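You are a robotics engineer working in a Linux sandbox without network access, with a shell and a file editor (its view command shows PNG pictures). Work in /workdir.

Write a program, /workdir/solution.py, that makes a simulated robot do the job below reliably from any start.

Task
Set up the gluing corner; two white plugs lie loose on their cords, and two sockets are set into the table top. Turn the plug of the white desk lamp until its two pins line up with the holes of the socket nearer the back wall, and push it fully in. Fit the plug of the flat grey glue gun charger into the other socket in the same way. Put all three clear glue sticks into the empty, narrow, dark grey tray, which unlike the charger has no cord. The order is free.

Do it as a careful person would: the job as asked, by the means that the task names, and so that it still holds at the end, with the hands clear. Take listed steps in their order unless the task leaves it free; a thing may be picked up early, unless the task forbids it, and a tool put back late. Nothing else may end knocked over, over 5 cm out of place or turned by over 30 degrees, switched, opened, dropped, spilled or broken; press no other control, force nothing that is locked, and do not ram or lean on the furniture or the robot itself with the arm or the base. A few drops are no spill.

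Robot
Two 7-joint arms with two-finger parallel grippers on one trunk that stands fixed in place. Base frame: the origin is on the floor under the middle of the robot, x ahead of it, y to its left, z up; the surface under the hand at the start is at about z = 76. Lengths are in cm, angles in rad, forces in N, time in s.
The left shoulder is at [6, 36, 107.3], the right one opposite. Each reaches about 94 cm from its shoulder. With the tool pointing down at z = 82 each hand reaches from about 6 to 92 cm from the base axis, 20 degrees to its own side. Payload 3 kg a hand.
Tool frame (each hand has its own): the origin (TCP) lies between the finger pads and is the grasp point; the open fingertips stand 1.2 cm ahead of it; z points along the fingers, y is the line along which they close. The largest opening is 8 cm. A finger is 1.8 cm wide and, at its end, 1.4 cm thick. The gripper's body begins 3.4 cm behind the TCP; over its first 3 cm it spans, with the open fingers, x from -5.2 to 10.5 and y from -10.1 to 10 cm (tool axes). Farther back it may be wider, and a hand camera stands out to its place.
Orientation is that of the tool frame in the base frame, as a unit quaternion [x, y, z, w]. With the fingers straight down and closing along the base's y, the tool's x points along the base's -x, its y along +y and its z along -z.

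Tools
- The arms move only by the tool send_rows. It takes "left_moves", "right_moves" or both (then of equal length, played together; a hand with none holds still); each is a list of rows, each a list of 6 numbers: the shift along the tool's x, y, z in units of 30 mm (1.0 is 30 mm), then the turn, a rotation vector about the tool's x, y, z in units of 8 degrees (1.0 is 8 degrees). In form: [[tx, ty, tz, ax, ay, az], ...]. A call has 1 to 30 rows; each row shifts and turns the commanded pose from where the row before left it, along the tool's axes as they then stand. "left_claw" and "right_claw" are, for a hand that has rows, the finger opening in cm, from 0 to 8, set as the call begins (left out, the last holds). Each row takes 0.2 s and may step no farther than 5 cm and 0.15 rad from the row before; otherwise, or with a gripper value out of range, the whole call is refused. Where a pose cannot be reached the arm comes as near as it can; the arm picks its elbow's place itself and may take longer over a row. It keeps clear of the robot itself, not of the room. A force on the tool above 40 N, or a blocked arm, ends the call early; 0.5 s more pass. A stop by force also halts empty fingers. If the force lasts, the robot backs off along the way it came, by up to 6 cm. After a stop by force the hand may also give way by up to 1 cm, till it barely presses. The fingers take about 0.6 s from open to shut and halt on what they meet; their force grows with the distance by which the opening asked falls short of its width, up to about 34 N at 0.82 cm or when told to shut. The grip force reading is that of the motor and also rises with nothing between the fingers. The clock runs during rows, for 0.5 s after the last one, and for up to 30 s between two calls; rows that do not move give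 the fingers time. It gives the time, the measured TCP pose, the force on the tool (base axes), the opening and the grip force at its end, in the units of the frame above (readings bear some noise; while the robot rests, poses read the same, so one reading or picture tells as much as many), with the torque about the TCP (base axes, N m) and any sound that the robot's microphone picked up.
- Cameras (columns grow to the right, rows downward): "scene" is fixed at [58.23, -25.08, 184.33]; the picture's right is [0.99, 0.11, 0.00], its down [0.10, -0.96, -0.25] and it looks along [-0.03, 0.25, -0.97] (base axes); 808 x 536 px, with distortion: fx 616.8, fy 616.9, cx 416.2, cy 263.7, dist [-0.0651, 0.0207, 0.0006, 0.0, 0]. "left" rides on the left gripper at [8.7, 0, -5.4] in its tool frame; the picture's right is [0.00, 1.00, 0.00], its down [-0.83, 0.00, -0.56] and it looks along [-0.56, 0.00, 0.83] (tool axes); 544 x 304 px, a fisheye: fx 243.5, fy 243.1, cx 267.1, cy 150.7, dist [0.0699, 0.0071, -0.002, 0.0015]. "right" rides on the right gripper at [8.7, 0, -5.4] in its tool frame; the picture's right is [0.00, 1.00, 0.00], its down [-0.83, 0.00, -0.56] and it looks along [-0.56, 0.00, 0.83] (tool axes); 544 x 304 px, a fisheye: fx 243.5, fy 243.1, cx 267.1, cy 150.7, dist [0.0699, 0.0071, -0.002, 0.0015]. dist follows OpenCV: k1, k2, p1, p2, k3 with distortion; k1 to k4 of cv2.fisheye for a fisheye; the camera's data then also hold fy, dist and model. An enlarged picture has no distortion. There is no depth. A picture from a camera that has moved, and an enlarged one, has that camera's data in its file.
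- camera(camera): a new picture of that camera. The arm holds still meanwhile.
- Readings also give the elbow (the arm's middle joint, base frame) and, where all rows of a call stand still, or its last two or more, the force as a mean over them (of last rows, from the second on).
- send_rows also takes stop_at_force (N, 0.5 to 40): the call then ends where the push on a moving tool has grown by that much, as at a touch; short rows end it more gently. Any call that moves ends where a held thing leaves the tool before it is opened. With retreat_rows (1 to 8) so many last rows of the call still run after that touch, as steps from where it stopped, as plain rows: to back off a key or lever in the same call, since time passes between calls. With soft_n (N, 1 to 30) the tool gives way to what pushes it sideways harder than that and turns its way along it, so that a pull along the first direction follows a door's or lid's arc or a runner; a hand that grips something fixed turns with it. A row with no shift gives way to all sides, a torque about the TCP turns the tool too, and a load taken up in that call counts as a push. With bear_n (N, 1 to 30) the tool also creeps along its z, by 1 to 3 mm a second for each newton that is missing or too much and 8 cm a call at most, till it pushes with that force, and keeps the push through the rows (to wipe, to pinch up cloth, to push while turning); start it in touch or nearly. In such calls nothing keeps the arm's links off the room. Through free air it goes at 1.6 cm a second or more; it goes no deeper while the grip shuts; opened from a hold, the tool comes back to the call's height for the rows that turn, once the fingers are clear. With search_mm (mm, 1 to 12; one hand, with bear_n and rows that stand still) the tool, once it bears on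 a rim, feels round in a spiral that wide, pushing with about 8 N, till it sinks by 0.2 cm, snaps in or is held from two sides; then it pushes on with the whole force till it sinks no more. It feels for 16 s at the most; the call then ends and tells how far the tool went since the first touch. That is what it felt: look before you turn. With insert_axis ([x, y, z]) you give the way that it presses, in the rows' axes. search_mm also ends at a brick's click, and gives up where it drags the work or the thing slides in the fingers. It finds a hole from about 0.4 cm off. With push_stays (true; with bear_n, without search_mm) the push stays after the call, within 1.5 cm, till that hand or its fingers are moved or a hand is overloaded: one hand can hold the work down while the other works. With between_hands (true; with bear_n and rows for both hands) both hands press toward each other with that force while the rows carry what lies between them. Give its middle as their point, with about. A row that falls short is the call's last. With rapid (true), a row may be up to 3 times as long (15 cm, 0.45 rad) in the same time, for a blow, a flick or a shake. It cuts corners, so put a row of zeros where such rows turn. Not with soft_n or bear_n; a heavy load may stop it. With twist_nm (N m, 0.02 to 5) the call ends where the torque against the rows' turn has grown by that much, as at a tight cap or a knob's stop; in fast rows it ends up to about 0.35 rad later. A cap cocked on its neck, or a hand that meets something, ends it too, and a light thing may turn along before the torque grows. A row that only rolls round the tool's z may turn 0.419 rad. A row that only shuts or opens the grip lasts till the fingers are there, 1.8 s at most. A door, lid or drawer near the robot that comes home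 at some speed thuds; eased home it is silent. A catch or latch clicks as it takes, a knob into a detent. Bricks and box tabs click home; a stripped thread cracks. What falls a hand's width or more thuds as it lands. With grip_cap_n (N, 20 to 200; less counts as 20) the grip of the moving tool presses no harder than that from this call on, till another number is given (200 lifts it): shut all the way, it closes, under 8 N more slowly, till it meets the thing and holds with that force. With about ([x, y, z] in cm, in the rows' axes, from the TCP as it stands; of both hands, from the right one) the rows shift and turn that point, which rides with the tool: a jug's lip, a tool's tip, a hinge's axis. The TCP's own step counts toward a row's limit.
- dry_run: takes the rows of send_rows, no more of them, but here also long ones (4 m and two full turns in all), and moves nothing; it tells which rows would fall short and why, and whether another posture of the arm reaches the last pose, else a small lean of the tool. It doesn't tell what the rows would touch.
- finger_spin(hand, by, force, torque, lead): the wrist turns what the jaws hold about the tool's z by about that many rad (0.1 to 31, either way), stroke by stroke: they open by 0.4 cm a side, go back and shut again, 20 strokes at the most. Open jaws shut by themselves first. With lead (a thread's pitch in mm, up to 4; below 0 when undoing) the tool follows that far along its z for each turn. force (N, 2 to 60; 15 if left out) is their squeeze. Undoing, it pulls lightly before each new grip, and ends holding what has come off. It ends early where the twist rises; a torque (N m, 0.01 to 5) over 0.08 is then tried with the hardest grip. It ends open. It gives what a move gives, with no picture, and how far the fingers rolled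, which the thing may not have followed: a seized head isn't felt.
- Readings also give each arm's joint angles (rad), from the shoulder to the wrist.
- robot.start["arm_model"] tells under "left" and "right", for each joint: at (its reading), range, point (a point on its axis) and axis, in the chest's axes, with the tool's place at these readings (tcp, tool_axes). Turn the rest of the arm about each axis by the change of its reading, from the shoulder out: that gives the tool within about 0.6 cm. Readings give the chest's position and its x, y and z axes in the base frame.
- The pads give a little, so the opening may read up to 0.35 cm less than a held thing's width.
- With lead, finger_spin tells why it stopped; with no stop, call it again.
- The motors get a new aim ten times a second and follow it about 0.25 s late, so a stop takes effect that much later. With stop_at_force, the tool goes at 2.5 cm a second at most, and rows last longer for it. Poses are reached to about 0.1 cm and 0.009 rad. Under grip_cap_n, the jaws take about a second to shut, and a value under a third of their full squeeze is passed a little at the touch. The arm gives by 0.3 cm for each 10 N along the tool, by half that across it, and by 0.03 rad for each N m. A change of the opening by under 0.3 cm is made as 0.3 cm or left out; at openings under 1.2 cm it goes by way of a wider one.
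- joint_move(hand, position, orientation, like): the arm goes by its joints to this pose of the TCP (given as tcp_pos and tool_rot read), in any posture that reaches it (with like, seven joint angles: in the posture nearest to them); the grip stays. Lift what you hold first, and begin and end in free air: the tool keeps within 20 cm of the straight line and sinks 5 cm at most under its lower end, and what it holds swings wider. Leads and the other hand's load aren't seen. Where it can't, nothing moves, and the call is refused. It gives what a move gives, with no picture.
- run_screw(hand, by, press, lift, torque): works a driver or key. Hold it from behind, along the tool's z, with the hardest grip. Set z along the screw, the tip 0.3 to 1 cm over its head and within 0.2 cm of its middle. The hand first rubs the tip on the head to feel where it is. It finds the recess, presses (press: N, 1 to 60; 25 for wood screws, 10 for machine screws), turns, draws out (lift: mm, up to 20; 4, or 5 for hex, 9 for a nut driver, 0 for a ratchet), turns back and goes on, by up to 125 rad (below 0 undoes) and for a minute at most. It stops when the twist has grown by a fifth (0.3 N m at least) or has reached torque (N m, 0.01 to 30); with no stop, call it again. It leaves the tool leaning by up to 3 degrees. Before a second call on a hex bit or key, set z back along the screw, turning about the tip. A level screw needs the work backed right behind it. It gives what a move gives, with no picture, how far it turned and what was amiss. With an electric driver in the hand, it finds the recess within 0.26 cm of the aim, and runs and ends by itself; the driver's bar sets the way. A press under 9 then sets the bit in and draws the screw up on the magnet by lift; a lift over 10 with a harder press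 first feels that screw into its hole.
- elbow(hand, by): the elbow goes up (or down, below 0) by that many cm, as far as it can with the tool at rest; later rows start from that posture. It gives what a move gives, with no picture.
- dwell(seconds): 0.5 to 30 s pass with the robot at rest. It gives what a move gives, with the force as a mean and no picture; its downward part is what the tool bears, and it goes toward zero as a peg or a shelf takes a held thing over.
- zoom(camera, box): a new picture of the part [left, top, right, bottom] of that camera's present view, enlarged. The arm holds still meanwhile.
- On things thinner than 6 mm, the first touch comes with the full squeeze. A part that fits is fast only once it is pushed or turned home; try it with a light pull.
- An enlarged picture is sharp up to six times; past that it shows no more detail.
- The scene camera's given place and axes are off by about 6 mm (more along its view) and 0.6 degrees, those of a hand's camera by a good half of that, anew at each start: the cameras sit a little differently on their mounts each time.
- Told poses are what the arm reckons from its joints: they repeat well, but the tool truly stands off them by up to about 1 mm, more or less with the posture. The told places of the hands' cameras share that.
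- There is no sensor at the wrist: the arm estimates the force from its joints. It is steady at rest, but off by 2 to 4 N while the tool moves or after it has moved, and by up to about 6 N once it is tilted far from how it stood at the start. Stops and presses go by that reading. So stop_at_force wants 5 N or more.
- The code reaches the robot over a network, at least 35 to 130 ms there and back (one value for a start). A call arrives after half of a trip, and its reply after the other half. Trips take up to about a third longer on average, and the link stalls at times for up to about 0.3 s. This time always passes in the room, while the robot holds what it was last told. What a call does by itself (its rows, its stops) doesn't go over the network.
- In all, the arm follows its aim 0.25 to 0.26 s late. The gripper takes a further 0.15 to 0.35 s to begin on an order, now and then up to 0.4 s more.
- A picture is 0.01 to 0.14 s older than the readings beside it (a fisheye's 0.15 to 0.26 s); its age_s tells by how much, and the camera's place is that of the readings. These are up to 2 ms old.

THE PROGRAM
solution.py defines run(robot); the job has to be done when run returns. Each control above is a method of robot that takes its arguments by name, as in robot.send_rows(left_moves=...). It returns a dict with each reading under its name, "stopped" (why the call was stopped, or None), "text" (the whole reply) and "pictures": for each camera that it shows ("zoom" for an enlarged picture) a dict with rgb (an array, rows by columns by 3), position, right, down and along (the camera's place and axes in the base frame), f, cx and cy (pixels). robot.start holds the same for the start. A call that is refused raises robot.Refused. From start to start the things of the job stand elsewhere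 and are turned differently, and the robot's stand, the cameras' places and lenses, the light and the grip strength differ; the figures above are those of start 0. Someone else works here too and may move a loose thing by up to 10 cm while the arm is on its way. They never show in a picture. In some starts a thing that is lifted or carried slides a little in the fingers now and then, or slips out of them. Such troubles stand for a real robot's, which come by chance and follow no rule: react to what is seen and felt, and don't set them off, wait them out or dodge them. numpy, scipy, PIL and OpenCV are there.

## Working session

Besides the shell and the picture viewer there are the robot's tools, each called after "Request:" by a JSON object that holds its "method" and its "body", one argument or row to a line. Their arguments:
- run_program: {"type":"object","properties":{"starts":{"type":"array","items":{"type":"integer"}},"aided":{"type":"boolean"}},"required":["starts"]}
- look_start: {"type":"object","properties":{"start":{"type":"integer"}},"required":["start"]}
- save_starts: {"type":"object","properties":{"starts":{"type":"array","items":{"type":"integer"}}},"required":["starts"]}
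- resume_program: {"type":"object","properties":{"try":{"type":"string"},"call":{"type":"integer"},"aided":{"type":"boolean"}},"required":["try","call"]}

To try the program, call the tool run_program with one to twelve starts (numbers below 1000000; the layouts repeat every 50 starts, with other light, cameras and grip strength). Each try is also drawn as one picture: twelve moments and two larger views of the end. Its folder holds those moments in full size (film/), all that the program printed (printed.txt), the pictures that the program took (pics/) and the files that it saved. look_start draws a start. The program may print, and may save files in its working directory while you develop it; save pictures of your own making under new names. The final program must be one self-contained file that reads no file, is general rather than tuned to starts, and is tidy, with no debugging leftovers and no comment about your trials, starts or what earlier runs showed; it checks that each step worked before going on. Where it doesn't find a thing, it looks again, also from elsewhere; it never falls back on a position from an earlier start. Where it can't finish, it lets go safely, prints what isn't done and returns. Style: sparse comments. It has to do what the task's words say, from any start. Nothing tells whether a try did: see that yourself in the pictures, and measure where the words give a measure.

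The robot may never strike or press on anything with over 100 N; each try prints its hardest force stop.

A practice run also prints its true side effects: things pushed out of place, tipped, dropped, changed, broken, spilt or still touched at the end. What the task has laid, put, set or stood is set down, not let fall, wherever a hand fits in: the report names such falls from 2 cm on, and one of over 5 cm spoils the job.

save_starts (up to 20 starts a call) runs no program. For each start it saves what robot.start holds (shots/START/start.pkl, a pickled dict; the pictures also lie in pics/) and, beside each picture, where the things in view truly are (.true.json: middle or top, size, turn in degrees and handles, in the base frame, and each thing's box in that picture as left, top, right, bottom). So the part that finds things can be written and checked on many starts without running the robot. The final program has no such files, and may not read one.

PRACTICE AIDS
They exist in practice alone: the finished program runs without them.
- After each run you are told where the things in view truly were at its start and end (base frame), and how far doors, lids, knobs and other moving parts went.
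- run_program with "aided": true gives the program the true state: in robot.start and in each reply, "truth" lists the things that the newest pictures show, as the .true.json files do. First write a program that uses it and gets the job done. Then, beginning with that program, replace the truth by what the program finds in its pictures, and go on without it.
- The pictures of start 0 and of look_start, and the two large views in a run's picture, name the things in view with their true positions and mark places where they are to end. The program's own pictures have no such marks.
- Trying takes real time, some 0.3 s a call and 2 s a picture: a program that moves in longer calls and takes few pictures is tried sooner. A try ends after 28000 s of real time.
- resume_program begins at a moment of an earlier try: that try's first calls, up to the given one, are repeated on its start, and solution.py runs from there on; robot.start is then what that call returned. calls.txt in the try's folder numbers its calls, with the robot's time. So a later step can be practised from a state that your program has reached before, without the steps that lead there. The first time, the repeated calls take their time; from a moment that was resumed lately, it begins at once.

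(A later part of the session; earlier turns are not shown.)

```bash
cd /workdir && cat src/h_plan.py
```

```text
# ---------------------------------------------------------------- planning

BLOCKED = 50.0
HOVER = 7.0
TRANSIT_Z = TABLE_Z + 17
NOWHERE = np.full(3, np.nan)


class Block:
    """An upright box, its upright edges rounded, that the arms keep clear of."""

    def __init__(self, pose, low, high, rounding=0.0):
        self.pose = Pose(pose.world(np.add(low, high) / 2), pose.frame)
        self.half, self.rounding = np.subtract(high, low) / 2, rounding

    def distance(self, points):
        x, y, z = np.moveaxis(np.abs(self.pose.local(points)) - self.half, -1, 0)
        x, y = x + self.rounding, y + self.rounding
        flat = np.hypot(np.maximum(x, 0), np.maximum(y, 0)) + np.minimum(np.maximum(x, y), 0) - self.rounding
        return np.hypot(np.maximum(flat, 0), np.maximum(z, 0)) + np.minimum(np.maximum(flat, z), 0)


def clearance(blocks, centres, radii):
    """The least gap between each set of spheres and the table or a block."""
    gaps = centres[..., 2] - TABLE_Z
    for block in blocks:
        gaps = np.minimum(gaps, block.distance(centres))
    return gaps - radii


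def hand_cost(blocks, centres, frames, gap, load=None):
    """Grows as the hand comes near something, and is huge where it would touch."""
    balls, radii, body = hand_spheres(gap)
    if load is not None:
        balls = np.concatenate([np.broadcast_to(balls, (len(load), *balls.shape)), load[..., :3]], 1)
        radii = np.concatenate([radii, load[0, :, 3]])
    gaps = clearance(blocks, balls @ inv(frames) + centres[:, None], radii)
    return crowding(gaps[:, :body].min(1), 1.5) + crowding(gaps[:, body:].min(1), 0.4)


def crowding(gap, wanted):
    return 2 * np.maximum(1 - gap / wanted, 0) ** 2 + (gap < 0) * (BLOCKED - 20 * gap)


def play(chain, joints, paths, blocks, gap, load=None):
    """Runs paths through the arm model; returns their costs and the postures they end in."""
    effort, risk, miss = np.zeros((3, len(paths)))
    for leg, (a, b) in enumerate(zip(paths.swapaxes(0, 1)[:-1], paths.swapaxes(0, 1)[1:])):
        for point in np.linspace(a, b, step_count(a, b, 4.0, 0.22) + 1)[1:]:
            frames, before = waypoint_frame(point), joints
            joints, error = chain.track(joints, point[:, :3], frames)
            effort += np.abs(joints - before) @ [1, 1, 1, 1, 0.6, 0.6, 0.4]
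            miss = np.maximum(miss, error)
            if leg:
                cost = hand_cost(blocks, point[:, :3], frames, gap, load if leg < paths.shape[1] - 2 else None)
                risk = np.maximum(risk, cost + crowding(clearance(blocks, *chain.links(joints)).min(1), 2.5))
    limit = np.minimum(joints - chain.low, chain.high - joints).min(1)
    return 0.1 * effort + risk + 6 * np.maximum(0.25 - limit, 0) + (miss > 0.4) * (BLOCKED + miss), joints


def both_ways(turn):
    turn = wrap(turn)
    return turn, turn - 2 * np.pi * np.where(turn < 0, -1, 1)


def wrist_change(chain, starts, ends):
    """Roughly how far the last joint turns between two waypoints."""
    swing = bearing(ends[..., :3] - chain.shoulder) - bearing(starts[..., :3] - chain.shoulder)
    return wrap(swing) - (ends[..., 5] - starts[..., 5])


def routes(chain, joints, starts, goals, heights, blocks, gap, load=None, vias=NOWHERE):
    """The best way from each start to its goal: up, across and down. Returns costs, postures, paths.

    An empty hand may turn either way round; a loaded one turns as its goal says, and passes its via point."""
    options, extra = [], []
    turns = goals[:, 5] - starts[:, 5]
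    turns = both_ways(turns) if load is None else [turns]
    for turn, (rank, height), inward in itertools.product(turns, enumerate(heights), (0, 1)):
        end = goals.copy()
        end[:, 5] = starts[:, 5] + turn
        up, over = starts.copy(), end.copy()
        up[:, 2] = np.maximum(starts[:, 2], height)
        over[:, 2] = np.maximum(end[:, 2], height)
        via = (up + over) / 2
        if inward:
            out = via[:, :2] - chain.shoulder[:2]
            via[:, :2] = chain.shoulder[:2] + unit(out) * np.clip(norm(out) - 6, 45, 62 if load is None else 90)[:, None]
            via[:, 5] = over[:, 5] if load is None else via[:, 5]
        via[:, :2] = np.where(np.isnan(vias), via[:, :3], vias)[:, :2]
        options.append(np.stack([starts, up, via, over, end], 1))
        extra.append(np.full(len(starts), 0.3 * rank + 0.3 * inward))
    paths, costs = np.concatenate(options), np.concatenate(extra)
    owner = np.tile(np.arange(len(starts)), len(options))
    ends = joints[owner]
    likely = chain.overturn(ends[:, 6] + wrist_change(chain, paths[:, 0], paths[:, -1])) < 1.0
    costs[~likely] = np.inf
    if likely.any():
        played, ends[likely] = play(chain, ends[likely], paths[likely], blocks, gap,
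                                    None if load is None else load[owner[likely]])
        costs[likely] += played
    best = costs.reshape(len(options), -1).argmin(0) * len(starts) + np.arange(len(starts))
    return costs[best], ends[best], paths[best]


class Goal(Pose):
    """A place for a thing and the turn that leads there.

    A plug's goal belongs to an ending and, if the plug is pivoted there, has the way the tool's x must face."""

    def __init__(self, pose, cost, turn, ending=None, facing=(0, 0, 0)):
        super().__init__(pose.centre, pose.frame)
        self.cost, self.turn, self.ending, self.facing = cost, turn, ending, np.array(facing, float)
        self.via = ending.via if ending else NOWHERE


def goals_at(thing, pose, cost=0.0):
    turns = both_ways(bearing(pose.frame[:, 0]) - bearing(thing.frame[:, 0]))
    return [Goal(pose, cost + 0.1 * turn ** 2, turn) for turn in turns]


def gathered(things, *names):
    return [np.array([getattr(thing, name) for thing in things], float) for name in names]


class Handling:
    """How a kind of thing is held: grasps in its own frame, finger openings, covering spheres, carrying heights."""

    def __init__(self, grasps, opening, release, spheres, lifts):
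        self.grasps, self.opening, self.release = grasps, opening, release
        self.spheres, self.lifts = np.array(spheres, float), lifts

    def load(self, centres, frames):
        """The covering spheres in the tool frames of these grasps."""
        balls = (self.spheres[:, :3] - centres[:, None]) @ frames
        return np.concatenate([balls, np.broadcast_to(self.spheres[:, 3:], (*balls.shape[:2], 1))], -1)


def tip_depth(pitch):
    """How far the fingertips reach below the TCP when the tool leans."""
    return 1.2 * np.cos(pitch) + 0.9 * abs(np.sin(pitch))


def pinches(axes, pitches, offsets, offset_cost, height):
    """Grasps along level axes of a thing, the TCP's height given by lean and offset; their score is a cost."""
    return [Pose(heading(axis) * offset + UP * height(pitch, offset), tool_frame(axis + flip, pitch),
                 1.5 * pitch ** 2 + offset_cost * abs(offset) ** 3)
            for axis in np.radians(axes) for flip in (0, np.pi) for pitch in np.radians(pitches) for offset in offsets]


PLUG_SPHERES = [(0, 0, 0, 2.3), (0, 0, -2.2, 0.9), (0, -2.8, 0.15, 0.5)]
PLUG = Handling(pinches([90], (-30, -20, -10, 0, 10, 18, 25, 32, 39, 45, 51), (-1.5, -1.1, -0.6, 0, 0.6, 1.1, 1.5),
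                        1.5, lambda pitch, offset: 0.7 - 0.25 * abs(offset)), 5.8, 4.8, PLUG_SPHERES, (82.5, 85.5))
PLUG_CORNERS = Handling(pinches([32, 45, 57, 90, 123, 135, 148], (0, 20, 32, 42, 52), (-1.0, 0, 1.0),
                                1.0, lambda pitch, offset: 0.4), 7.0, 7.0, PLUG_SPHERES, (80.5, 83.5))
STICK = Handling(pinches([0], (-15, 0, 15, 30, 42), (-3.5, -2, 0, 2, 3.5), 0.06,
                         lambda pitch, offset: tip_depth(pitch) - 0.22),
                 2.6, 1.2, [(x, 0, 0, 0.4) for x in (-4.7, -2.3, 2.3, 4.7)], (81.3, 85.0, 92.0))
STICK_NARROW, STICK_ASKEW = (Handling(STICK.grasps, opening, STICK.release, STICK.spheres, STICK.lifts)
                             for opening in (1.5, 5.0))
LEANS, MOST_LEAN = np.radians(np.arange(-24, 49, 3.0)), np.radians(53)


def stretch_cost(spare):
    cost = 2 * np.maximum(1 - spare / 4, 0) ** 2 + 6 * np.maximum(1 - spare / 0.9, 0) ** 2
    return np.where(spare > -0.2, cost, np.inf)


def standing_cost(arm, blocks, centres, frames, gap):
    costs = stretch_cost(arm.chain.spare_reach(centres, frames))
    costs[frames[:, 2, 2] > -np.cos(MOST_LEAN)] = np.inf
    near = costs < BLOCKED
    if near.any():
        costs[near] += hand_cost(blocks, centres[near], frames[near], gap)
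    return costs


def lean_costs(arm, blocks, points, facing):
    """The tool's frames for all leans, facing one way, and the cost of each at each of some close points."""
    frames = tool_frame(np.full(len(LEANS), bearing(facing)), LEANS)
    room = hand_cost(blocks, np.tile(points.mean(0), (len(LEANS), 1)), frames, PLUG.release)
    return frames, 1.5 * LEANS ** 2 + room + stretch_cost(arm.chain.spare_reach(points[:, None], frames))


def placings(arm, blocks, handling, grasps, starts, goals):
    """For each grasp, held at its start, and each goal: the cost of being there and the tool's waypoint."""
    centres, frames, costs, turns, facings = gathered(goals, "centre", "frame", "cost", "turn", "facing")
    grasp_centres, grasp_frames = gathered(grasps, "centre", "frame")
    centres, frames = centres + turned(frames, grasp_centres[:, None]), frames @ grasp_frames[:, None]
    places = waypoint(centres, frames)
    places[..., 5] = starts[:, 5:] + turns + wrap(places[..., 5] - starts[:, 5:] - turns)
    wrist = arm.joints[6] + wrist_change(arm.chain, arm.point, starts)
    middle = (arm.chain.low[6] + arm.chain.high[6]) / 2
    wrist = (middle + wrap(wrist - middle))[:, None] + wrist_change(arm.chain, starts[:, None], places)
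    costs = np.where((dot(frames[..., 0], facings) >= 0) & (arm.chain.overturn(wrist) < 0.7), costs, np.inf)
    for k, goal in enumerate(goals):
        if goal.facing.any():
            costs[:, k] += lean_costs(arm, blocks, goal.ending.seat.world(grasp_centres), goal.facing)[1].min(1)
    open_ = costs < BLOCKED
    costs[open_] += standing_cost(arm, blocks, centres[open_] + 0.4 * UP, frames[open_], handling.release)
    return costs, places


def pairings(arm, blocks, handling, thing, goals, skew=0.0, container=()):
    """The grasps that can be taken, with their waypoints, and their costs and waypoints at each goal."""
    centres, frames, costs = gathered(handling.grasps, "centre", "frame", "score")
    centres, frames = thing.world(centres), yawed(skew) @ thing.frame @ frames
    costs += standing_cost(arm, [*blocks, *container], centres, frames, handling.opening)
    open_ = np.flatnonzero(costs < BLOCKED)
    if not len(open_):
        return [], np.zeros((0, 6)), np.zeros((0, len(goals))), None
    grasps, picks = [handling.grasps[k] for k in open_], waypoint(centres[open_], frames[open_])
    there, places = placings(arm, blocks, handling, grasps, picks, goals)
    return grasps, picks, costs[open_, None] + there, places


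Plan = collections.namedtuple("Plan", "cost arm handling grasp skew goal")


def plan_move(arms, blocks, handling, thing, goals, skews=(0.0,), limit=BLOCKED, container=()):
    """The best plan for moving a thing, or None.

    Fingers that close at a skew turn the thing square. The container's blocks count only at the grasp."""
    best = Plan(limit, None, None, None, None, None)
    for skew, arm in itertools.product(skews, arms):
        grasps, picks, costs, places = pairings(arm, blocks, handling, thing, goals, skew, container)
        costs = costs + 20 * skew ** 2 + (skew != 0)
        order = np.argsort(costs, axis=None)
        for first in range(0, min(240, len(order)), 40):
            g, k = np.unravel_index(order[first:first + 40], costs.shape)
            hopeful = costs[g, k] + 0.5 < best.cost
            if not hopeful.any():
                break
            g, k = g[hopeful], k[hopeful]
            used, which = np.unique(g, return_inverse=True)
            coming, joints, _ = plan_travel(arm, blocks, picks[used], handling.opening)
            total = costs[g, k] + coming[which]
            open_ = total < best.cost
            if not open_.any():
                continue
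            g, k = g[open_], k[open_]
            load = handling.load(*gathered([grasps[i] for i in g], "centre", "frame"))
            total = total[open_] + routes(arm.chain, joints[which[open_]], picks[g], places[g, k], handling.lifts,
                                          blocks, handling.release, load, gathered(goals, "via")[0][k])[0]
            i = total.argmin()
            if total[i] < best.cost:
                best = Plan(total[i], arm, handling, grasps[g[i]], skew, goals[k[i]])
    return best if best.arm else None


def plan_carry(arm, blocks, handling, grasp, goals):
    """The best goal for a thing that is held, and the path of the tool there."""
    (costs,), (ends,) = placings(arm, blocks, handling, [grasp], arm.point[None], goals)
    k = np.argsort(costs)[:32]
    k = k[costs[k] < BLOCKED]
    if not len(k):
        return None, None
    load = np.repeat(handling.load(grasp.centre[None], grasp.frame[None]), len(k), 0)
    ways, _, paths = routes(arm.chain, np.tile(arm.joints, (len(k), 1)), np.tile(arm.point, (len(k), 1)),
                            ends[k], handling.lifts, blocks, handling.release, load, gathered(goals, "via")[0][k])
    best = (costs[k] + ways).argmin()
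    if costs[k[best]] + ways[best] > 20: dump("carry", joints=arm.joints, name=arm.name, tool=arm.pose, path=paths[best], load=load[0], blocks=[(b.pose, b.half, b.rounding) for b in blocks])  # dbg
    note("carry cost", costs[k[best]], ways[best], "turn", np.degrees(paths[best, -1, 5] - paths[best, 0, 5]))  # dbg
    return (goals[k[best]], paths[best]) if costs[k[best]] + ways[best] < BLOCKED else (None, None)


def plan_press(arm, blocks, point):
    """The tool's pose with its shut fingertips on a point, and the place of their lowest edge in its frame."""
    azimuths, leans = (part.ravel() for part in np.meshgrid(np.arange(24) * np.pi / 12, np.radians(np.arange(-20, 51, 10))))
    frames, tips = tool_frame(azimuths, leans), np.stack([-0.8 * np.sign(leans), 0 * leans, 0 * leans + 1.2], -1)
    centres = point - turned(frames, tips)
    costs = leans ** 2 + standing_cost(arm, blocks, centres - 0.5 * UP, frames, 0.0)
    k = np.argsort(costs)[:40]
    costs = costs[k] + plan_travel(arm, blocks, waypoint(centres[k] + 3 * UP, frames[k]), 0.0)[0]
    best = k[costs.argmin()]
    return (Pose(centres[best], frames[best]), tips[best]) if costs.min() < BLOCKED else (None, None)


def plan_travel(arm, blocks, targets, gap):
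    """Costs, end postures and paths of the empty hand going to each of these waypoints."""
    near = norm((targets[:, :3] - arm.pose.centre)[:, :2]).min() < 6
    heights = (TABLE_Z + 9, TRANSIT_Z) if near else (TRANSIT_Z, TRANSIT_Z + 9)
    return routes(arm.chain, np.tile(arm.joints, (len(targets), 1)), np.tile(arm.point, (len(targets), 1)),
                  targets, heights, blocks, gap)
```

```bash
cd /workdir && cat src/g_robot.py; ls runs | tail -8; ls runs/021_start338 | head -30; du -sh runs
```

```text
# ---------------------------------------------------------------- the robot

class Setback(Exception):
    """A step did not work out; the scene has to be looked at again."""


def waypoint(centre, frame):
    """A tool pose as six numbers: place, lean and azimuth."""
    swing, azimuth = swing_twist(frame)
    return np.concatenate([centre, swing[..., :2], azimuth[..., None]], -1)


def waypoint_frame(point):
    return from_swing_twist(point[..., 3:] * [1, 1, 0], point[..., 5])


def near_turn(point, other):
    """The same waypoint, its azimuth counted within half a turn of another's."""
    return np.r_[point[:5], other[5] + wrap(point[5] - other[5])]


def step_count(a, b, shift, turn):
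    return int(np.ceil(max(norm((b - a)[..., :3]).max() / shift, norm((b - a)[..., 3:]).max() / turn)))


class Rig:
    """Passes calls on to the robot and keeps its latest readings."""

    def __init__(self, robot):
        self.robot, self.state = robot, dict(robot.start)
        self.arms = [Arm(self, "right"), Arm(self, "left")]
        self.overhead = Camera(self, "scene")

    def call(self, name, **arguments):
        try:
            reply = getattr(self.robot, name)(**arguments)
        except self.robot.Refused as refusal:
            raise Setback(f"{name} was refused: {refusal}")
        if "clock" in reply:
            self.state = {key: value for key, value in self.state.items() if "mean" not in key}
            self.state.update(reply)
        note_call(name, arguments, reply)  # dbg
        return reply


class Camera:
    """Takes pictures and corrects them for the way the camera really sits."""

    def __init__(self, rig, name):
        self.rig, self.name = rig, name
        self.shift, self.turn = np.zeros(3), np.zeros(3)
        self.wide = View(rig.state["pictures"][name])

    def present(self):
        return self.wide.corrected(self.shift, self.turn)

    def picture(self):
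        self.wide = View(self.rig.call("camera", camera=self.name)["pictures"][self.name])
        return self.present()

    def enlarge(self, low, high):
        size = self.wide.size
        extent = np.minimum(high - low, size)
        low = np.clip(low, 0, size - extent)
        box = [int(value) for value in (*low, *(low + extent))]
        reply = self.rig.call("zoom", camera=self.name, box=box)
        return View(reply["pictures"]["zoom"]).corrected(self.shift, self.turn)

    def zoom(self, point, radius):
        view = self.present()
        middle = view.project(point)
        if not view.shows(point, -20):
            raise Setback(f"the {self.name} camera does not see the place")
        half = max(radius / norm(point - view.position) * view.focal[0] * 1.1, 45)
        half = half * np.array([1.5 if self.name == "scene" else 1, 1])
        return self.enlarge(middle - half, middle + half)

    def tiles(self, points, detail):
        """A plain picture, and enlarged ones that cover these points with pixels of about that size."""
        view = self.picture()
        px = view.project(points[view.shows(points, 0)])
        if not len(px):
            return [view]
        side = min(1, detail / view.pixel(points.mean(0))) * view.size
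        low, high = px.min(0) - 4, px.max(0) + 4
        counts = np.ceil((high - low) / side).astype(int)
        side = (high - low) / counts
        corners = [low + side * at for at in np.ndindex(*counts)]
        return [view] + [self.enlarge(corner - 5, corner + side + 5) for corner in corners
                         if ((px > corner) & (px < corner + side)).all(1).any()]


class HandCamera(Camera):
    def __init__(self, arm):
        super().__init__(arm.rig, arm.name)
        self.arm, self.calibrated = arm, False
        self.place, self.axes = arm.pose.local(self.wide.position), self.wide.axes @ arm.pose.frame

    def present(self):
        tool = self.arm.pose
        self.wide.position, self.wide.axes = tool.world(self.place), self.axes @ tool.frame.T
        return super().present()

    def calibrate(self):
        """Finds the camera's mounting error from the edges of the finger pads."""
        if self.calibrated:
            return
        tool, gap = self.arm.pose, self.arm.gap
        view = self.zoom(tool.centre, gap / 2 + 1.8)
        edge_map = EdgeMap(view, tool.centre, gap / 2 + 2.3)
        ends = np.concatenate([(PAD_EDGES + [0, gap / 2, 0]) * [1, side, 1] for side in (-1, 1)])
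        share = np.linspace(0.1, 0.9, 6)[:, None, None]
        points = tool.world(ends[:, 0] + share * (ends[:, 1] - ends[:, 0])).reshape(-1, 3)
        tangents = np.tile(unit(ends[:, 1] - ends[:, 0]) @ tool.frame.T, (6, 1))

        def score(x, slack):
            shift, turn = x[:, None, :3] @ view.axes, rot(x[:, 3:] @ view.axes)
            seen_at = (points - view.position - shift) @ turn + view.position
            doubt = norm(x[:, :3] / 0.35) ** 2 + norm(x[:, 3:] / 0.005) ** 2
            return edge_map.support(seen_at, tangents, slack).mean(1) - 0.002 * doubt

        x = np.zeros((5, 6))
        for slack, spread in ((0.2, 0.3), (0.08, 0.1), (0, 0.04)):
            x, values = climb(lambda x: score(x, slack), x, [spread] * 3 + [0.003] * 3, 9, 100)
        note("calibrate", self.name, x[0, :3], np.degrees(x[0, 3:]), values[0])  # dbg
        if values[0] > 0.4:
            self.shift, self.turn, self.calibrated = x[0, :3], x[0, 3:], True


class Arm:
    def __init__(self, rig, name):
        self.rig, self.name = rig, name
        self.side = 1 if name == "left" else -1
        self.chain = Chain(rig.state["arm_model"][name], np.array(rig.state["chest position"]))
        self.camera = HandCamera(self)
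        self.first = {"position": self.reading("tcp_pos").tolist(), "orientation": self.reading("tool_rot").tolist(),
                      "like": self.joints.tolist()}

    def reading(self, key):
        return np.array(self.rig.state[f"{self.name}_{key}"], float)

    @property
    def pose(self):
        return Pose(self.reading("tcp_pos"), Rotation.from_quat(self.reading("tool_rot")).as_matrix())

    @property
    def point(self):
        return waypoint(self.pose.centre, self.pose.frame)

    @property
    def joints(self):
        return self.reading("joint angles")

    @property
    def gap(self):
        return float(self.reading("finger_gap"))

    @property
    def force(self):
        return self.reading("mean force" if f"{self.name}_mean force" in self.rig.state else "ft_force")

    def send(self, rows, claw=None, **options):
        options[f"{self.name}_moves"] = np.asarray(rows, float).tolist()
        if claw is not None:
            options[f"{self.name}_claw"] = float(claw)
        return self.rig.call("send_rows", **options)

    def grip(self, claw):
        self.send(np.zeros((1, 6)), claw)

    def follow(self, path, claw=None, pace=1.0, **options):
        """Moves through waypoints, the first of which is the present pose; True if it got to the end."""
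        points = [path[0]]
        for a, b in zip(path[:-1], path[1:]):
            if norm(b - a) > 1e-4:
                points += list(np.linspace(a, b, step_count(a, b, 4 * pace, 0.13 * pace) + 1)[1:])
        points = np.array(points + points[-1:] * (len(points) == 1))
        while len(points) > 1:
            frames = waypoint_frame(points[:31])
            rows = np.concatenate([turned(inv(frames[:-1]), np.diff(points[:31, :3], axis=0)) / 3,
                                   np.degrees(rotvec(inv(frames[:-1]) @ frames[1:])) / 8], 1)
            reply = self.send(rows, claw, **options)
            if reply["stopped"]:
                return False
            short = re.search(r"out of reach.*?row (\d+)", reply["text"])
            points = points[max(int(short[1]), 1) if short else len(rows):].copy()
            if short:
                points[0] = near_turn(self.point, points[0])
                if step_count(points[0], points[min(1, len(points) - 1)], 4.9, 0.145) > 1:
                    return False
        return True

    def go(self, centre, frame=None, claw=None, pace=1.0, **options):
        """A short, straight move."""
        goal = waypoint(np.asarray(centre, float), self.pose.frame if frame is None else frame)
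        return self.follow([self.point, near_turn(goal, self.point)], claw, pace, **options)

    def unwind(self):
        """Goes back to the arm's first posture, by its joints once the hand is near there."""
        path = np.tile(self.point, (4, 1))
        path[1:, 2], path[2:, :2], path[3, 2] = max(path[0, 2], TRANSIT_Z + 3), self.first["position"][:2], 104
        self.follow(path)
        self.rig.call("joint_move", hand=self.name, **self.first)

    def nudge(self, shift, **options):
        """Shifts the commanded pose, which under load is not the measured one, and rests there."""
        count = int(norm(shift) / 0.3) + 1
        row = np.r_[shift @ self.pose.frame / 3 / count, 0, 0, 0]
        return self.send([row] * count + [np.zeros(6)] * 2, **options)


021_start338
021_start339
021_start340
021_start341
021_start342
021_start343
021_start344
021_start345
calls.txt
dump.pkl
film.png
log.txt
printed.txt
solution.py
119M	runs
```

```bash
cd /workdir && cat src/a_geom.py src/b_kin.py src/d_fit.py
```

```text
"""Gluing corner: plug in the lamp and the charger, and put the glue sticks into their tray."""

import collections
import contextlib
import copy
import functools
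import itertools
import re

import cv2
import numpy as np
from scipy import ndimage, optimize
from scipy.spatial import cKDTree
from scipy.spatial.transform import Rotation

UP = np.array([0.0, 0.0, 1.0])
DOWN_TOOL = np.diag([1.0, -1.0, -1.0])
TABLE_Z = 76.0


# ---------------------------------------------------------------- geometry

def unit(a):
    a = np.asarray(a, float)
    return a / np.maximum(np.linalg.norm(a, axis=-1, keepdims=True), 1e-12)


def norm(a):
    return np.linalg.norm(a, axis=-1)


def dot(a, b):
    return (a * b).sum(-1)


def wrap(angle, period=2 * np.pi):
    return (angle + period / 2) % period - period / 2


def heading(angle):
    return np.stack([np.cos(angle), np.sin(angle), 0 * angle], -1)


def bearing(v):
    return np.arctan2(v[..., 1], v[..., 0])


def rot(v):
    v = np.asarray(v, float)
    return Rotation.from_rotvec(v.reshape(-1, 3)).as_matrix().reshape(v.shape + (3,))


def rotvec(R):
    return Rotation.from_matrix(R.reshape(-1, 3, 3)).as_rotvec().reshape(R.shape[:-1])


def turned(R, v):
    return (R @ np.asarray(v, float)[..., None])[..., 0]


def inv(R):
    return np.swapaxes(R, -1, -2)


def yawed(angle):
    return rot(np.multiply.outer(angle, UP))


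def tool_frame(azimuth, pitch=0.0):
    """Tool x points along azimuth; the fingers lean that way by pitch."""
    return yawed(azimuth) @ rot(np.multiply.outer(pitch, [0, -1.0, 0])) @ DOWN_TOOL


def swing_twist(R):
    """Splits a tool frame into its lean (a level rotation vector) and its azimuth."""
    z = R[..., 2]
    swing = unit(np.cross(-UP, z)) * np.arccos(np.clip(-z[..., 2], -1, 1))[..., None]
    return swing, bearing((rot(-swing) @ R)[..., 0])


def from_swing_twist(swing, azimuth):
    return rot(swing) @ yawed(azimuth) @ DOWN_TOOL


def box_distance(points, half):
    d = np.abs(points) - half
    return norm(np.maximum(d, 0)) + np.minimum(d.max(-1), 0)


# ---------------------------------------------------------------- arm model

class Chain:
    """Kinematics of one arm, for whole batches of postures."""

    def __init__(self, model, chest):
        self.zero = np.array(model["at"])
        self.low, self.high = np.array(model["range"]).T
        self.points = np.array(model["point"]) + chest
        self.axes = unit(model["axis"])
        self.tcp = np.array(model["tcp"]) + chest
        self.frame = Rotation.from_matrix(np.array(model["tool_axes"]).T).as_matrix()
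        self.shoulder = self.points[1]
        cross = np.cross(self.axes[:, None], np.eye(3)).transpose(0, 2, 1)
        self.cross, self.cross2 = cross, cross @ cross

    def forward(self, q):
        R, t = np.tile(np.eye(3), (len(q), 1, 1)), np.zeros((len(q), 3))
        sin, cos = np.sin(q - self.zero), np.cos(q - self.zero)
        points, axes = [], []
        for i in range(7):
            points.append(R @ self.points[i] + t)
            axes.append(R @ self.axes[i])
            R = R @ (np.eye(3) + sin[:, i, None, None] * self.cross[i]
                     + (1 - cos[:, i, None, None]) * self.cross2[i])
            t = points[-1] - R @ self.points[i]
        return R @ self.tcp + t, R @ self.frame, np.stack(points, 1), np.stack(axes, 1)

    def track(self, q, p, R, rounds=3):
        """Least-change joint steps toward a pose, as the arm itself takes them."""
        low, high = self.low + 0.03, self.high - 0.03
        low[3] = 0.47
        for k in range(rounds + 1):
            now_p, now_R, points, axes = self.forward(q)
            slip = np.cross(now_R, R, axis=1).sum(2) / 2
            error = np.concatenate([(p - now_p) / 100, slip], 1)
            if k == rounds:
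                return q, np.maximum(norm(p - now_p), 20 * norm(slip))
            J = inv(np.concatenate([np.cross(axes, now_p[:, None] - points) / 100, axes], 2))
            for _ in range(2):
                solved = np.linalg.solve(J @ inv(J) + 2e-5 * np.eye(6), error[..., None])
                step = (inv(J) @ solved)[..., 0]
                free = ((q > low) | (step > 0)) & ((q < high) | (step < 0))
                if free.all():
                    break
                J = J * free[:, None]
            step *= np.minimum(1, 0.25 / (np.abs(step).max(1, keepdims=True) + 1e-9))
            q = np.clip(q + step, low, high)

    def overturn(self, wrist):
        """How far these angles of the last joint lie beyond its range."""
        return np.maximum(self.low[6] - wrist, wrist - self.high[6])

    def spare_reach(self, p, R):
        """How much farther the arm could stretch with the tool at this pose."""
        z = R[..., 2]
        d = self.shoulder - p + 20.7 * z
        along = dot(d, z)
        return 71.95 - np.hypot(along, norm(d - along[..., None] * z) - 8.8)

    def links(self, q):
        """Spheres (centres, radii) that cover the arm from the shoulder to the flange."""
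        p, R, points, axes = self.forward(q)
        shoulder, upper, elbow, wrist = (points[:, i] for i in (1, 2, 3, 5))
        fore = axes[:, 4] * np.sign(dot(axes[:, 4], wrist - elbow))[:, None]
        side, z = axes[:, 5], R[..., 2]
        balls = [(shoulder + f * (upper - shoulder), 6.5) for f in (0.3, 0.55, 0.8)]
        balls += [(elbow + s * axes[:, 3], 6.2) for s in (-5, 0, 5)]
        balls += [(wrist - s * fore, 5.8) for s in (32, 27, 22)]
        balls += [(wrist - s * fore + 8 * side, r) for s, r in ((19, 3.6), (14, 3.4), (9, 3.8), (4, 4.4))]
        balls += [(wrist + s * side, 5.0) for s in (0, 4, 7.5)]
        balls += [(p - s * z, 4.7) for s in (13, 16.5, 20.7, 24.5)]
        return np.stack([c for c, _ in balls], 1), np.array([r for _, r in balls])


def hand_spheres(gap):
    """Spheres (centres in the tool frame, radii) that cover the hand, its camera and fingers."""
    balls = [(x, y, z, 1.2) for y in (-9, -6.8, -4.5, -2.2, 0, 2.2, 4.5, 6.8, 9)
             for z, w in ((-4.7, 0.8), (-7.2, 1.0), (-9.5, 1.6)) for x in (-w, w)]
    balls += [(x, y, z, 0.6) for x in (-4.7, -3.2) for y in (-1.4, 0, 1.4) for z in (-5.0, -6.4, -7.8)]
    balls += [(9.1, 0, -6.7, 2.2), (6.3, 0, -8.3, 1.0), (-4.6, 4.6, -12.6, 2.8), (-4.6, -4.6, -12.6, 1.0)]
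    body = len(balls)
    for s in (-1, 1):
        balls += [(x, s * (gap / 2 + y), z, 0.4) for x in (-0.5, 0.5) for y in (0.4, 1.0) for z in (0.8, 0)]
        balls += [(0, s * (gap / 2 + y), z, r) for y, z, r in ((1.2, -1.2, 0.95), (1.8, -2.5, 1.05))]
    balls = np.array(balls)
    return balls[:, :3], balls[:, 3], body


# ---------------------------------------------------------------- outline fitting

class EdgeMap:
    """The sharp edges that a picture shows round one place, sorted by direction."""

    BINS = 16

    def __init__(self, view, centre, radius, unseen=0.0):
        self.eye = view.position
        along = unit(centre - self.eye)
        right = unit(np.cross(view.axes[1], along))
        self.axes = np.array([right, np.cross(along, right), along])
        pixel = view.pixel(centre)
        self.step = max(0.7 * pixel, radius / 150)
        self.half = int(radius / self.step)
        self.focal = norm(centre - self.eye) / self.step
        line = np.arange(-self.half, self.half + 1) * self.step
        px = view.project(centre + line[None, :, None] * right + line[:, None, None] * self.axes[1])
        self.seen = ((px > 3) & (px < view.size - 4)).all(-1)
        self.grey = sample(view.log_grey(0.4 * self.step / pixel), px)
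        self.width = max(1.0, 1.1 * pixel / self.step)
        fine, wide = (np.abs([cv2.filter2D(self.grey, -1, self.kernel(k, s * self.width))
                              for k in range(self.BINS)]) for s in (1, 2.2))
        response = np.maximum(fine - 0.8 * wide, 0)
        reach = np.ones((2 * int(2 * self.width) + 1,) * 2)
        noise = np.median(np.abs(fine - wide)[:, self.seen])
        level = cv2.dilate(response.max(0), reach) + 3 * noise + 0.0005
        self.sharp = np.where(self.seen, (response / level) ** 2, np.float32(unseen))
        self.spreads = {}

    def kernel(self, k, width):
        angle = np.pi * k / self.BINS
        y, x = np.mgrid[-12:13, -12:13]
        across, along = x * np.cos(angle) + y * np.sin(angle), y * np.cos(angle) - x * np.sin(angle)
        kernel = across * np.exp(-0.5 * (across / width) ** 2 - 0.5 * (along / 3.5) ** 2)
        return (kernel / (kernel * across).sum()).astype(np.float32)

    def spread(self, slack):
        if slack not in self.spreads:
            maps = self.sharp
            n = int(slack / self.step)
            if n:
                bowl = -0.7 * (np.arange(-n, n + 1) / (n + 0.5)) ** 2
                maps = ndimage.grey_dilation(maps, structure=bowl[None, None])
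                maps = ndimage.grey_dilation(maps, structure=bowl[None, :, None])
            self.spreads[slack] = maps
        return self.spreads[slack]

    def project(self, points):
        local = (points - self.eye) @ self.axes.T
        return local[..., :2] / local[..., 2:] * self.focal + self.half

    def support(self, points, tangents, slack):
        """How well an edge runs through each point along its tangent, from 0 to 1."""
        px = self.project(points)
        way = self.project(points + 0.05 * tangents) - px
        k = np.rint(np.arctan2(way[..., 0], -way[..., 1]) / np.pi * self.BINS).astype(int) % self.BINS
        maps = self.spread(slack)
        px = np.clip(px, 0, 2 * self.half)
        px[..., 1] += k * maps.shape[1]
        return sample(maps.reshape(-1, maps.shape[2]), px)


def climb(score, starts, spread, rounds=6, tries=40, shrink=0.7):
    """Improves each start by a narrowing random search; returns them, best first, with scores."""
    random = np.random.default_rng(0)
    best = np.array(starts, float, ndmin=2)
    count, size = best.shape
    steps = np.tile(np.diag(np.broadcast_to(spread, size).astype(float)), (count, 1, 1))
    mean, rows, elite = best.copy(), np.arange(count), max(tries // 6, 3)
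    for _ in range(rounds):
        trials = mean[:, None] + random.standard_normal((count, tries, steps.shape[1])) @ steps
        trials[:, 0], trials[:, 1] = best, mean
        values = score(trials.reshape(-1, size)).reshape(count, tries)
        order = np.argsort(-values, axis=1)[:, :elite]
        chosen = trials[rows[:, None], order]
        moved = (chosen - mean[:, None]) * 0.5 / np.sqrt(elite)
        steps = np.linalg.qr(np.concatenate([steps * shrink, moved], 1), mode="r")
        best, mean, top = chosen[:, 0], chosen.mean(1), values[rows, order[:, 0]]
    order = np.argsort(-top)
    return best[order], top[order]


PLUG_HALF = np.array([1.8, 2.0, 1.2])
PLUG_ROUND, PIN_RADIUS = 0.62, 0.21
PIN_LENGTH, PIN_TIPS = 1.9, np.array([[-0.95, 0, -3.1], [0.95, 0, -3.1]])
PIN_ENDS = np.array([0, 0, -2.9])
SEATED = np.array([0, 0, PLUG_HALF[2]])
SLEEVE_END, SLEEVE_RADIUS = np.array([0, -3.35, 0.15]), 0.55


def box_edges(half, counts):
    """Points on a box's edges, each with its direction, outward diagonal and share of length."""
    rows = []
    for axis, count in enumerate(counts):
        for signs in itertools.product((-1, 1), repeat=2):
            out = np.insert(np.array(signs, float), axis, 0)
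            way = np.eye(3)[axis]
            for t in (np.arange(count) + 0.5) / count * 2 - 1:
                rows.append([*(out + t * way) * half, *way, *out, 2 * half[axis] / count])
    rows = np.array(rows)
    return rows[:, :3], rows[:, 3:6], rows[:, 6:9], rows[:, 9]


class PlugShape:
    """Outline of a plug: a rounded box with pins toward -z and the cord's sleeve toward -y."""

    def __init__(self, density):
        core = PLUG_HALF - PLUG_ROUND
        points, ways, outs, lengths = box_edges(core, (density, density, density // 2))
        rows = [(*point, *way, length, PLUG_ROUND) for point, way, length in zip(points, ways, lengths)]
        corners = np.repeat(list(itertools.product((-1, 1), repeat=3)), 3, 0)
        rows += [(*corner * core, *unit(corner * (1 + np.eye(3)[k % 3])), 0.25, PLUG_ROUND)
                 for k, corner in enumerate(corners)]
        self.outs = np.concatenate([outs, corners])
        self.domed = np.arange(len(rows)) >= len(outs)
        count = density // 2 + 1
        for side in (-1, 1):
            rows += [(0, y, SLEEVE_END[2], 0, side, 0, 2.2 / count, SLEEVE_RADIUS) for y in np.linspace(-2.2, -3.2, count)]
            rows += [(x, 0, z, 0, 0, side, 1.6 / count, PIN_RADIUS)
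                     for x in PIN_TIPS[:, 0] for z in np.linspace(-1.45, -2.75, count)]
        rows += [(*(tip + PIN_RADIUS * UP), 0, 0, -1, 0.8, PIN_RADIUS) for tip in PIN_TIPS]
        self.domed = np.r_[self.domed, np.arange(len(self.outs), len(rows)) >= len(rows) - 2]
        rows = np.array(rows)
        self.points, self.ways, self.lengths, self.radii = rows[:, :3], rows[:, 3:6], rows[:, 6], rows[:, 7:]

    def outline(self, eye):
        """Outline points, their weights and their tangents, for eyes given in the plug's frame."""
        sight = unit(eye[:, None] - self.points)
        normal, n = np.cross(self.ways, sight), len(self.outs)
        weight = norm(normal) * self.lengths
        normal = unit(normal)
        normal[:, self.domed] = np.cross(sight[:, self.domed], normal[:, self.domed])
        normal[:, :n] *= np.sign(dot(normal[:, :n], self.outs))[..., None]
        weight[:, :n] *= (normal[:, :n] * self.outs).min(-1) > -1e-6
        points = self.points + self.radii * normal
        planes = (np.multiply.outer((-1, 1), PLUG_HALF - 0.06)[:, None, None] - points[:, n:]) / (sight[:, n:] + 1e-9)
        weight[:, n:] *= np.maximum(planes.min(0).max(-1), 0) > planes.max(0).min(-1)
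        return points, weight, np.cross(normal, sight)

    def match(self, edge_map, centres, frames, slack, floor=-np.inf):
        """How well a picture's edges follow the outline above a floor, for each pose."""
        points, weight, tangents = self.outline(turned(inv(frames), edge_map.eye - centres))
        points = points @ inv(frames) + centres[:, None]
        weight *= points[..., 2] > floor
        return (edge_map.support(points, tangents @ inv(frames), slack) * weight).sum(1) / (weight.sum(1) + 1)


ROUGH_PLUG, FINE_PLUG = PlugShape(4), PlugShape(8)


def rest_height(frames):
    """Height of a plug's middle over the level surface that it rests on."""
    up = frames[..., 2, :]
    body = np.abs(up) @ (PLUG_HALF - PLUG_ROUND) + PLUG_ROUND
    return np.maximum(np.maximum(body, (-up @ PIN_TIPS.T).max(-1)), SLEEVE_RADIUS - up @ SLEEVE_END)
```

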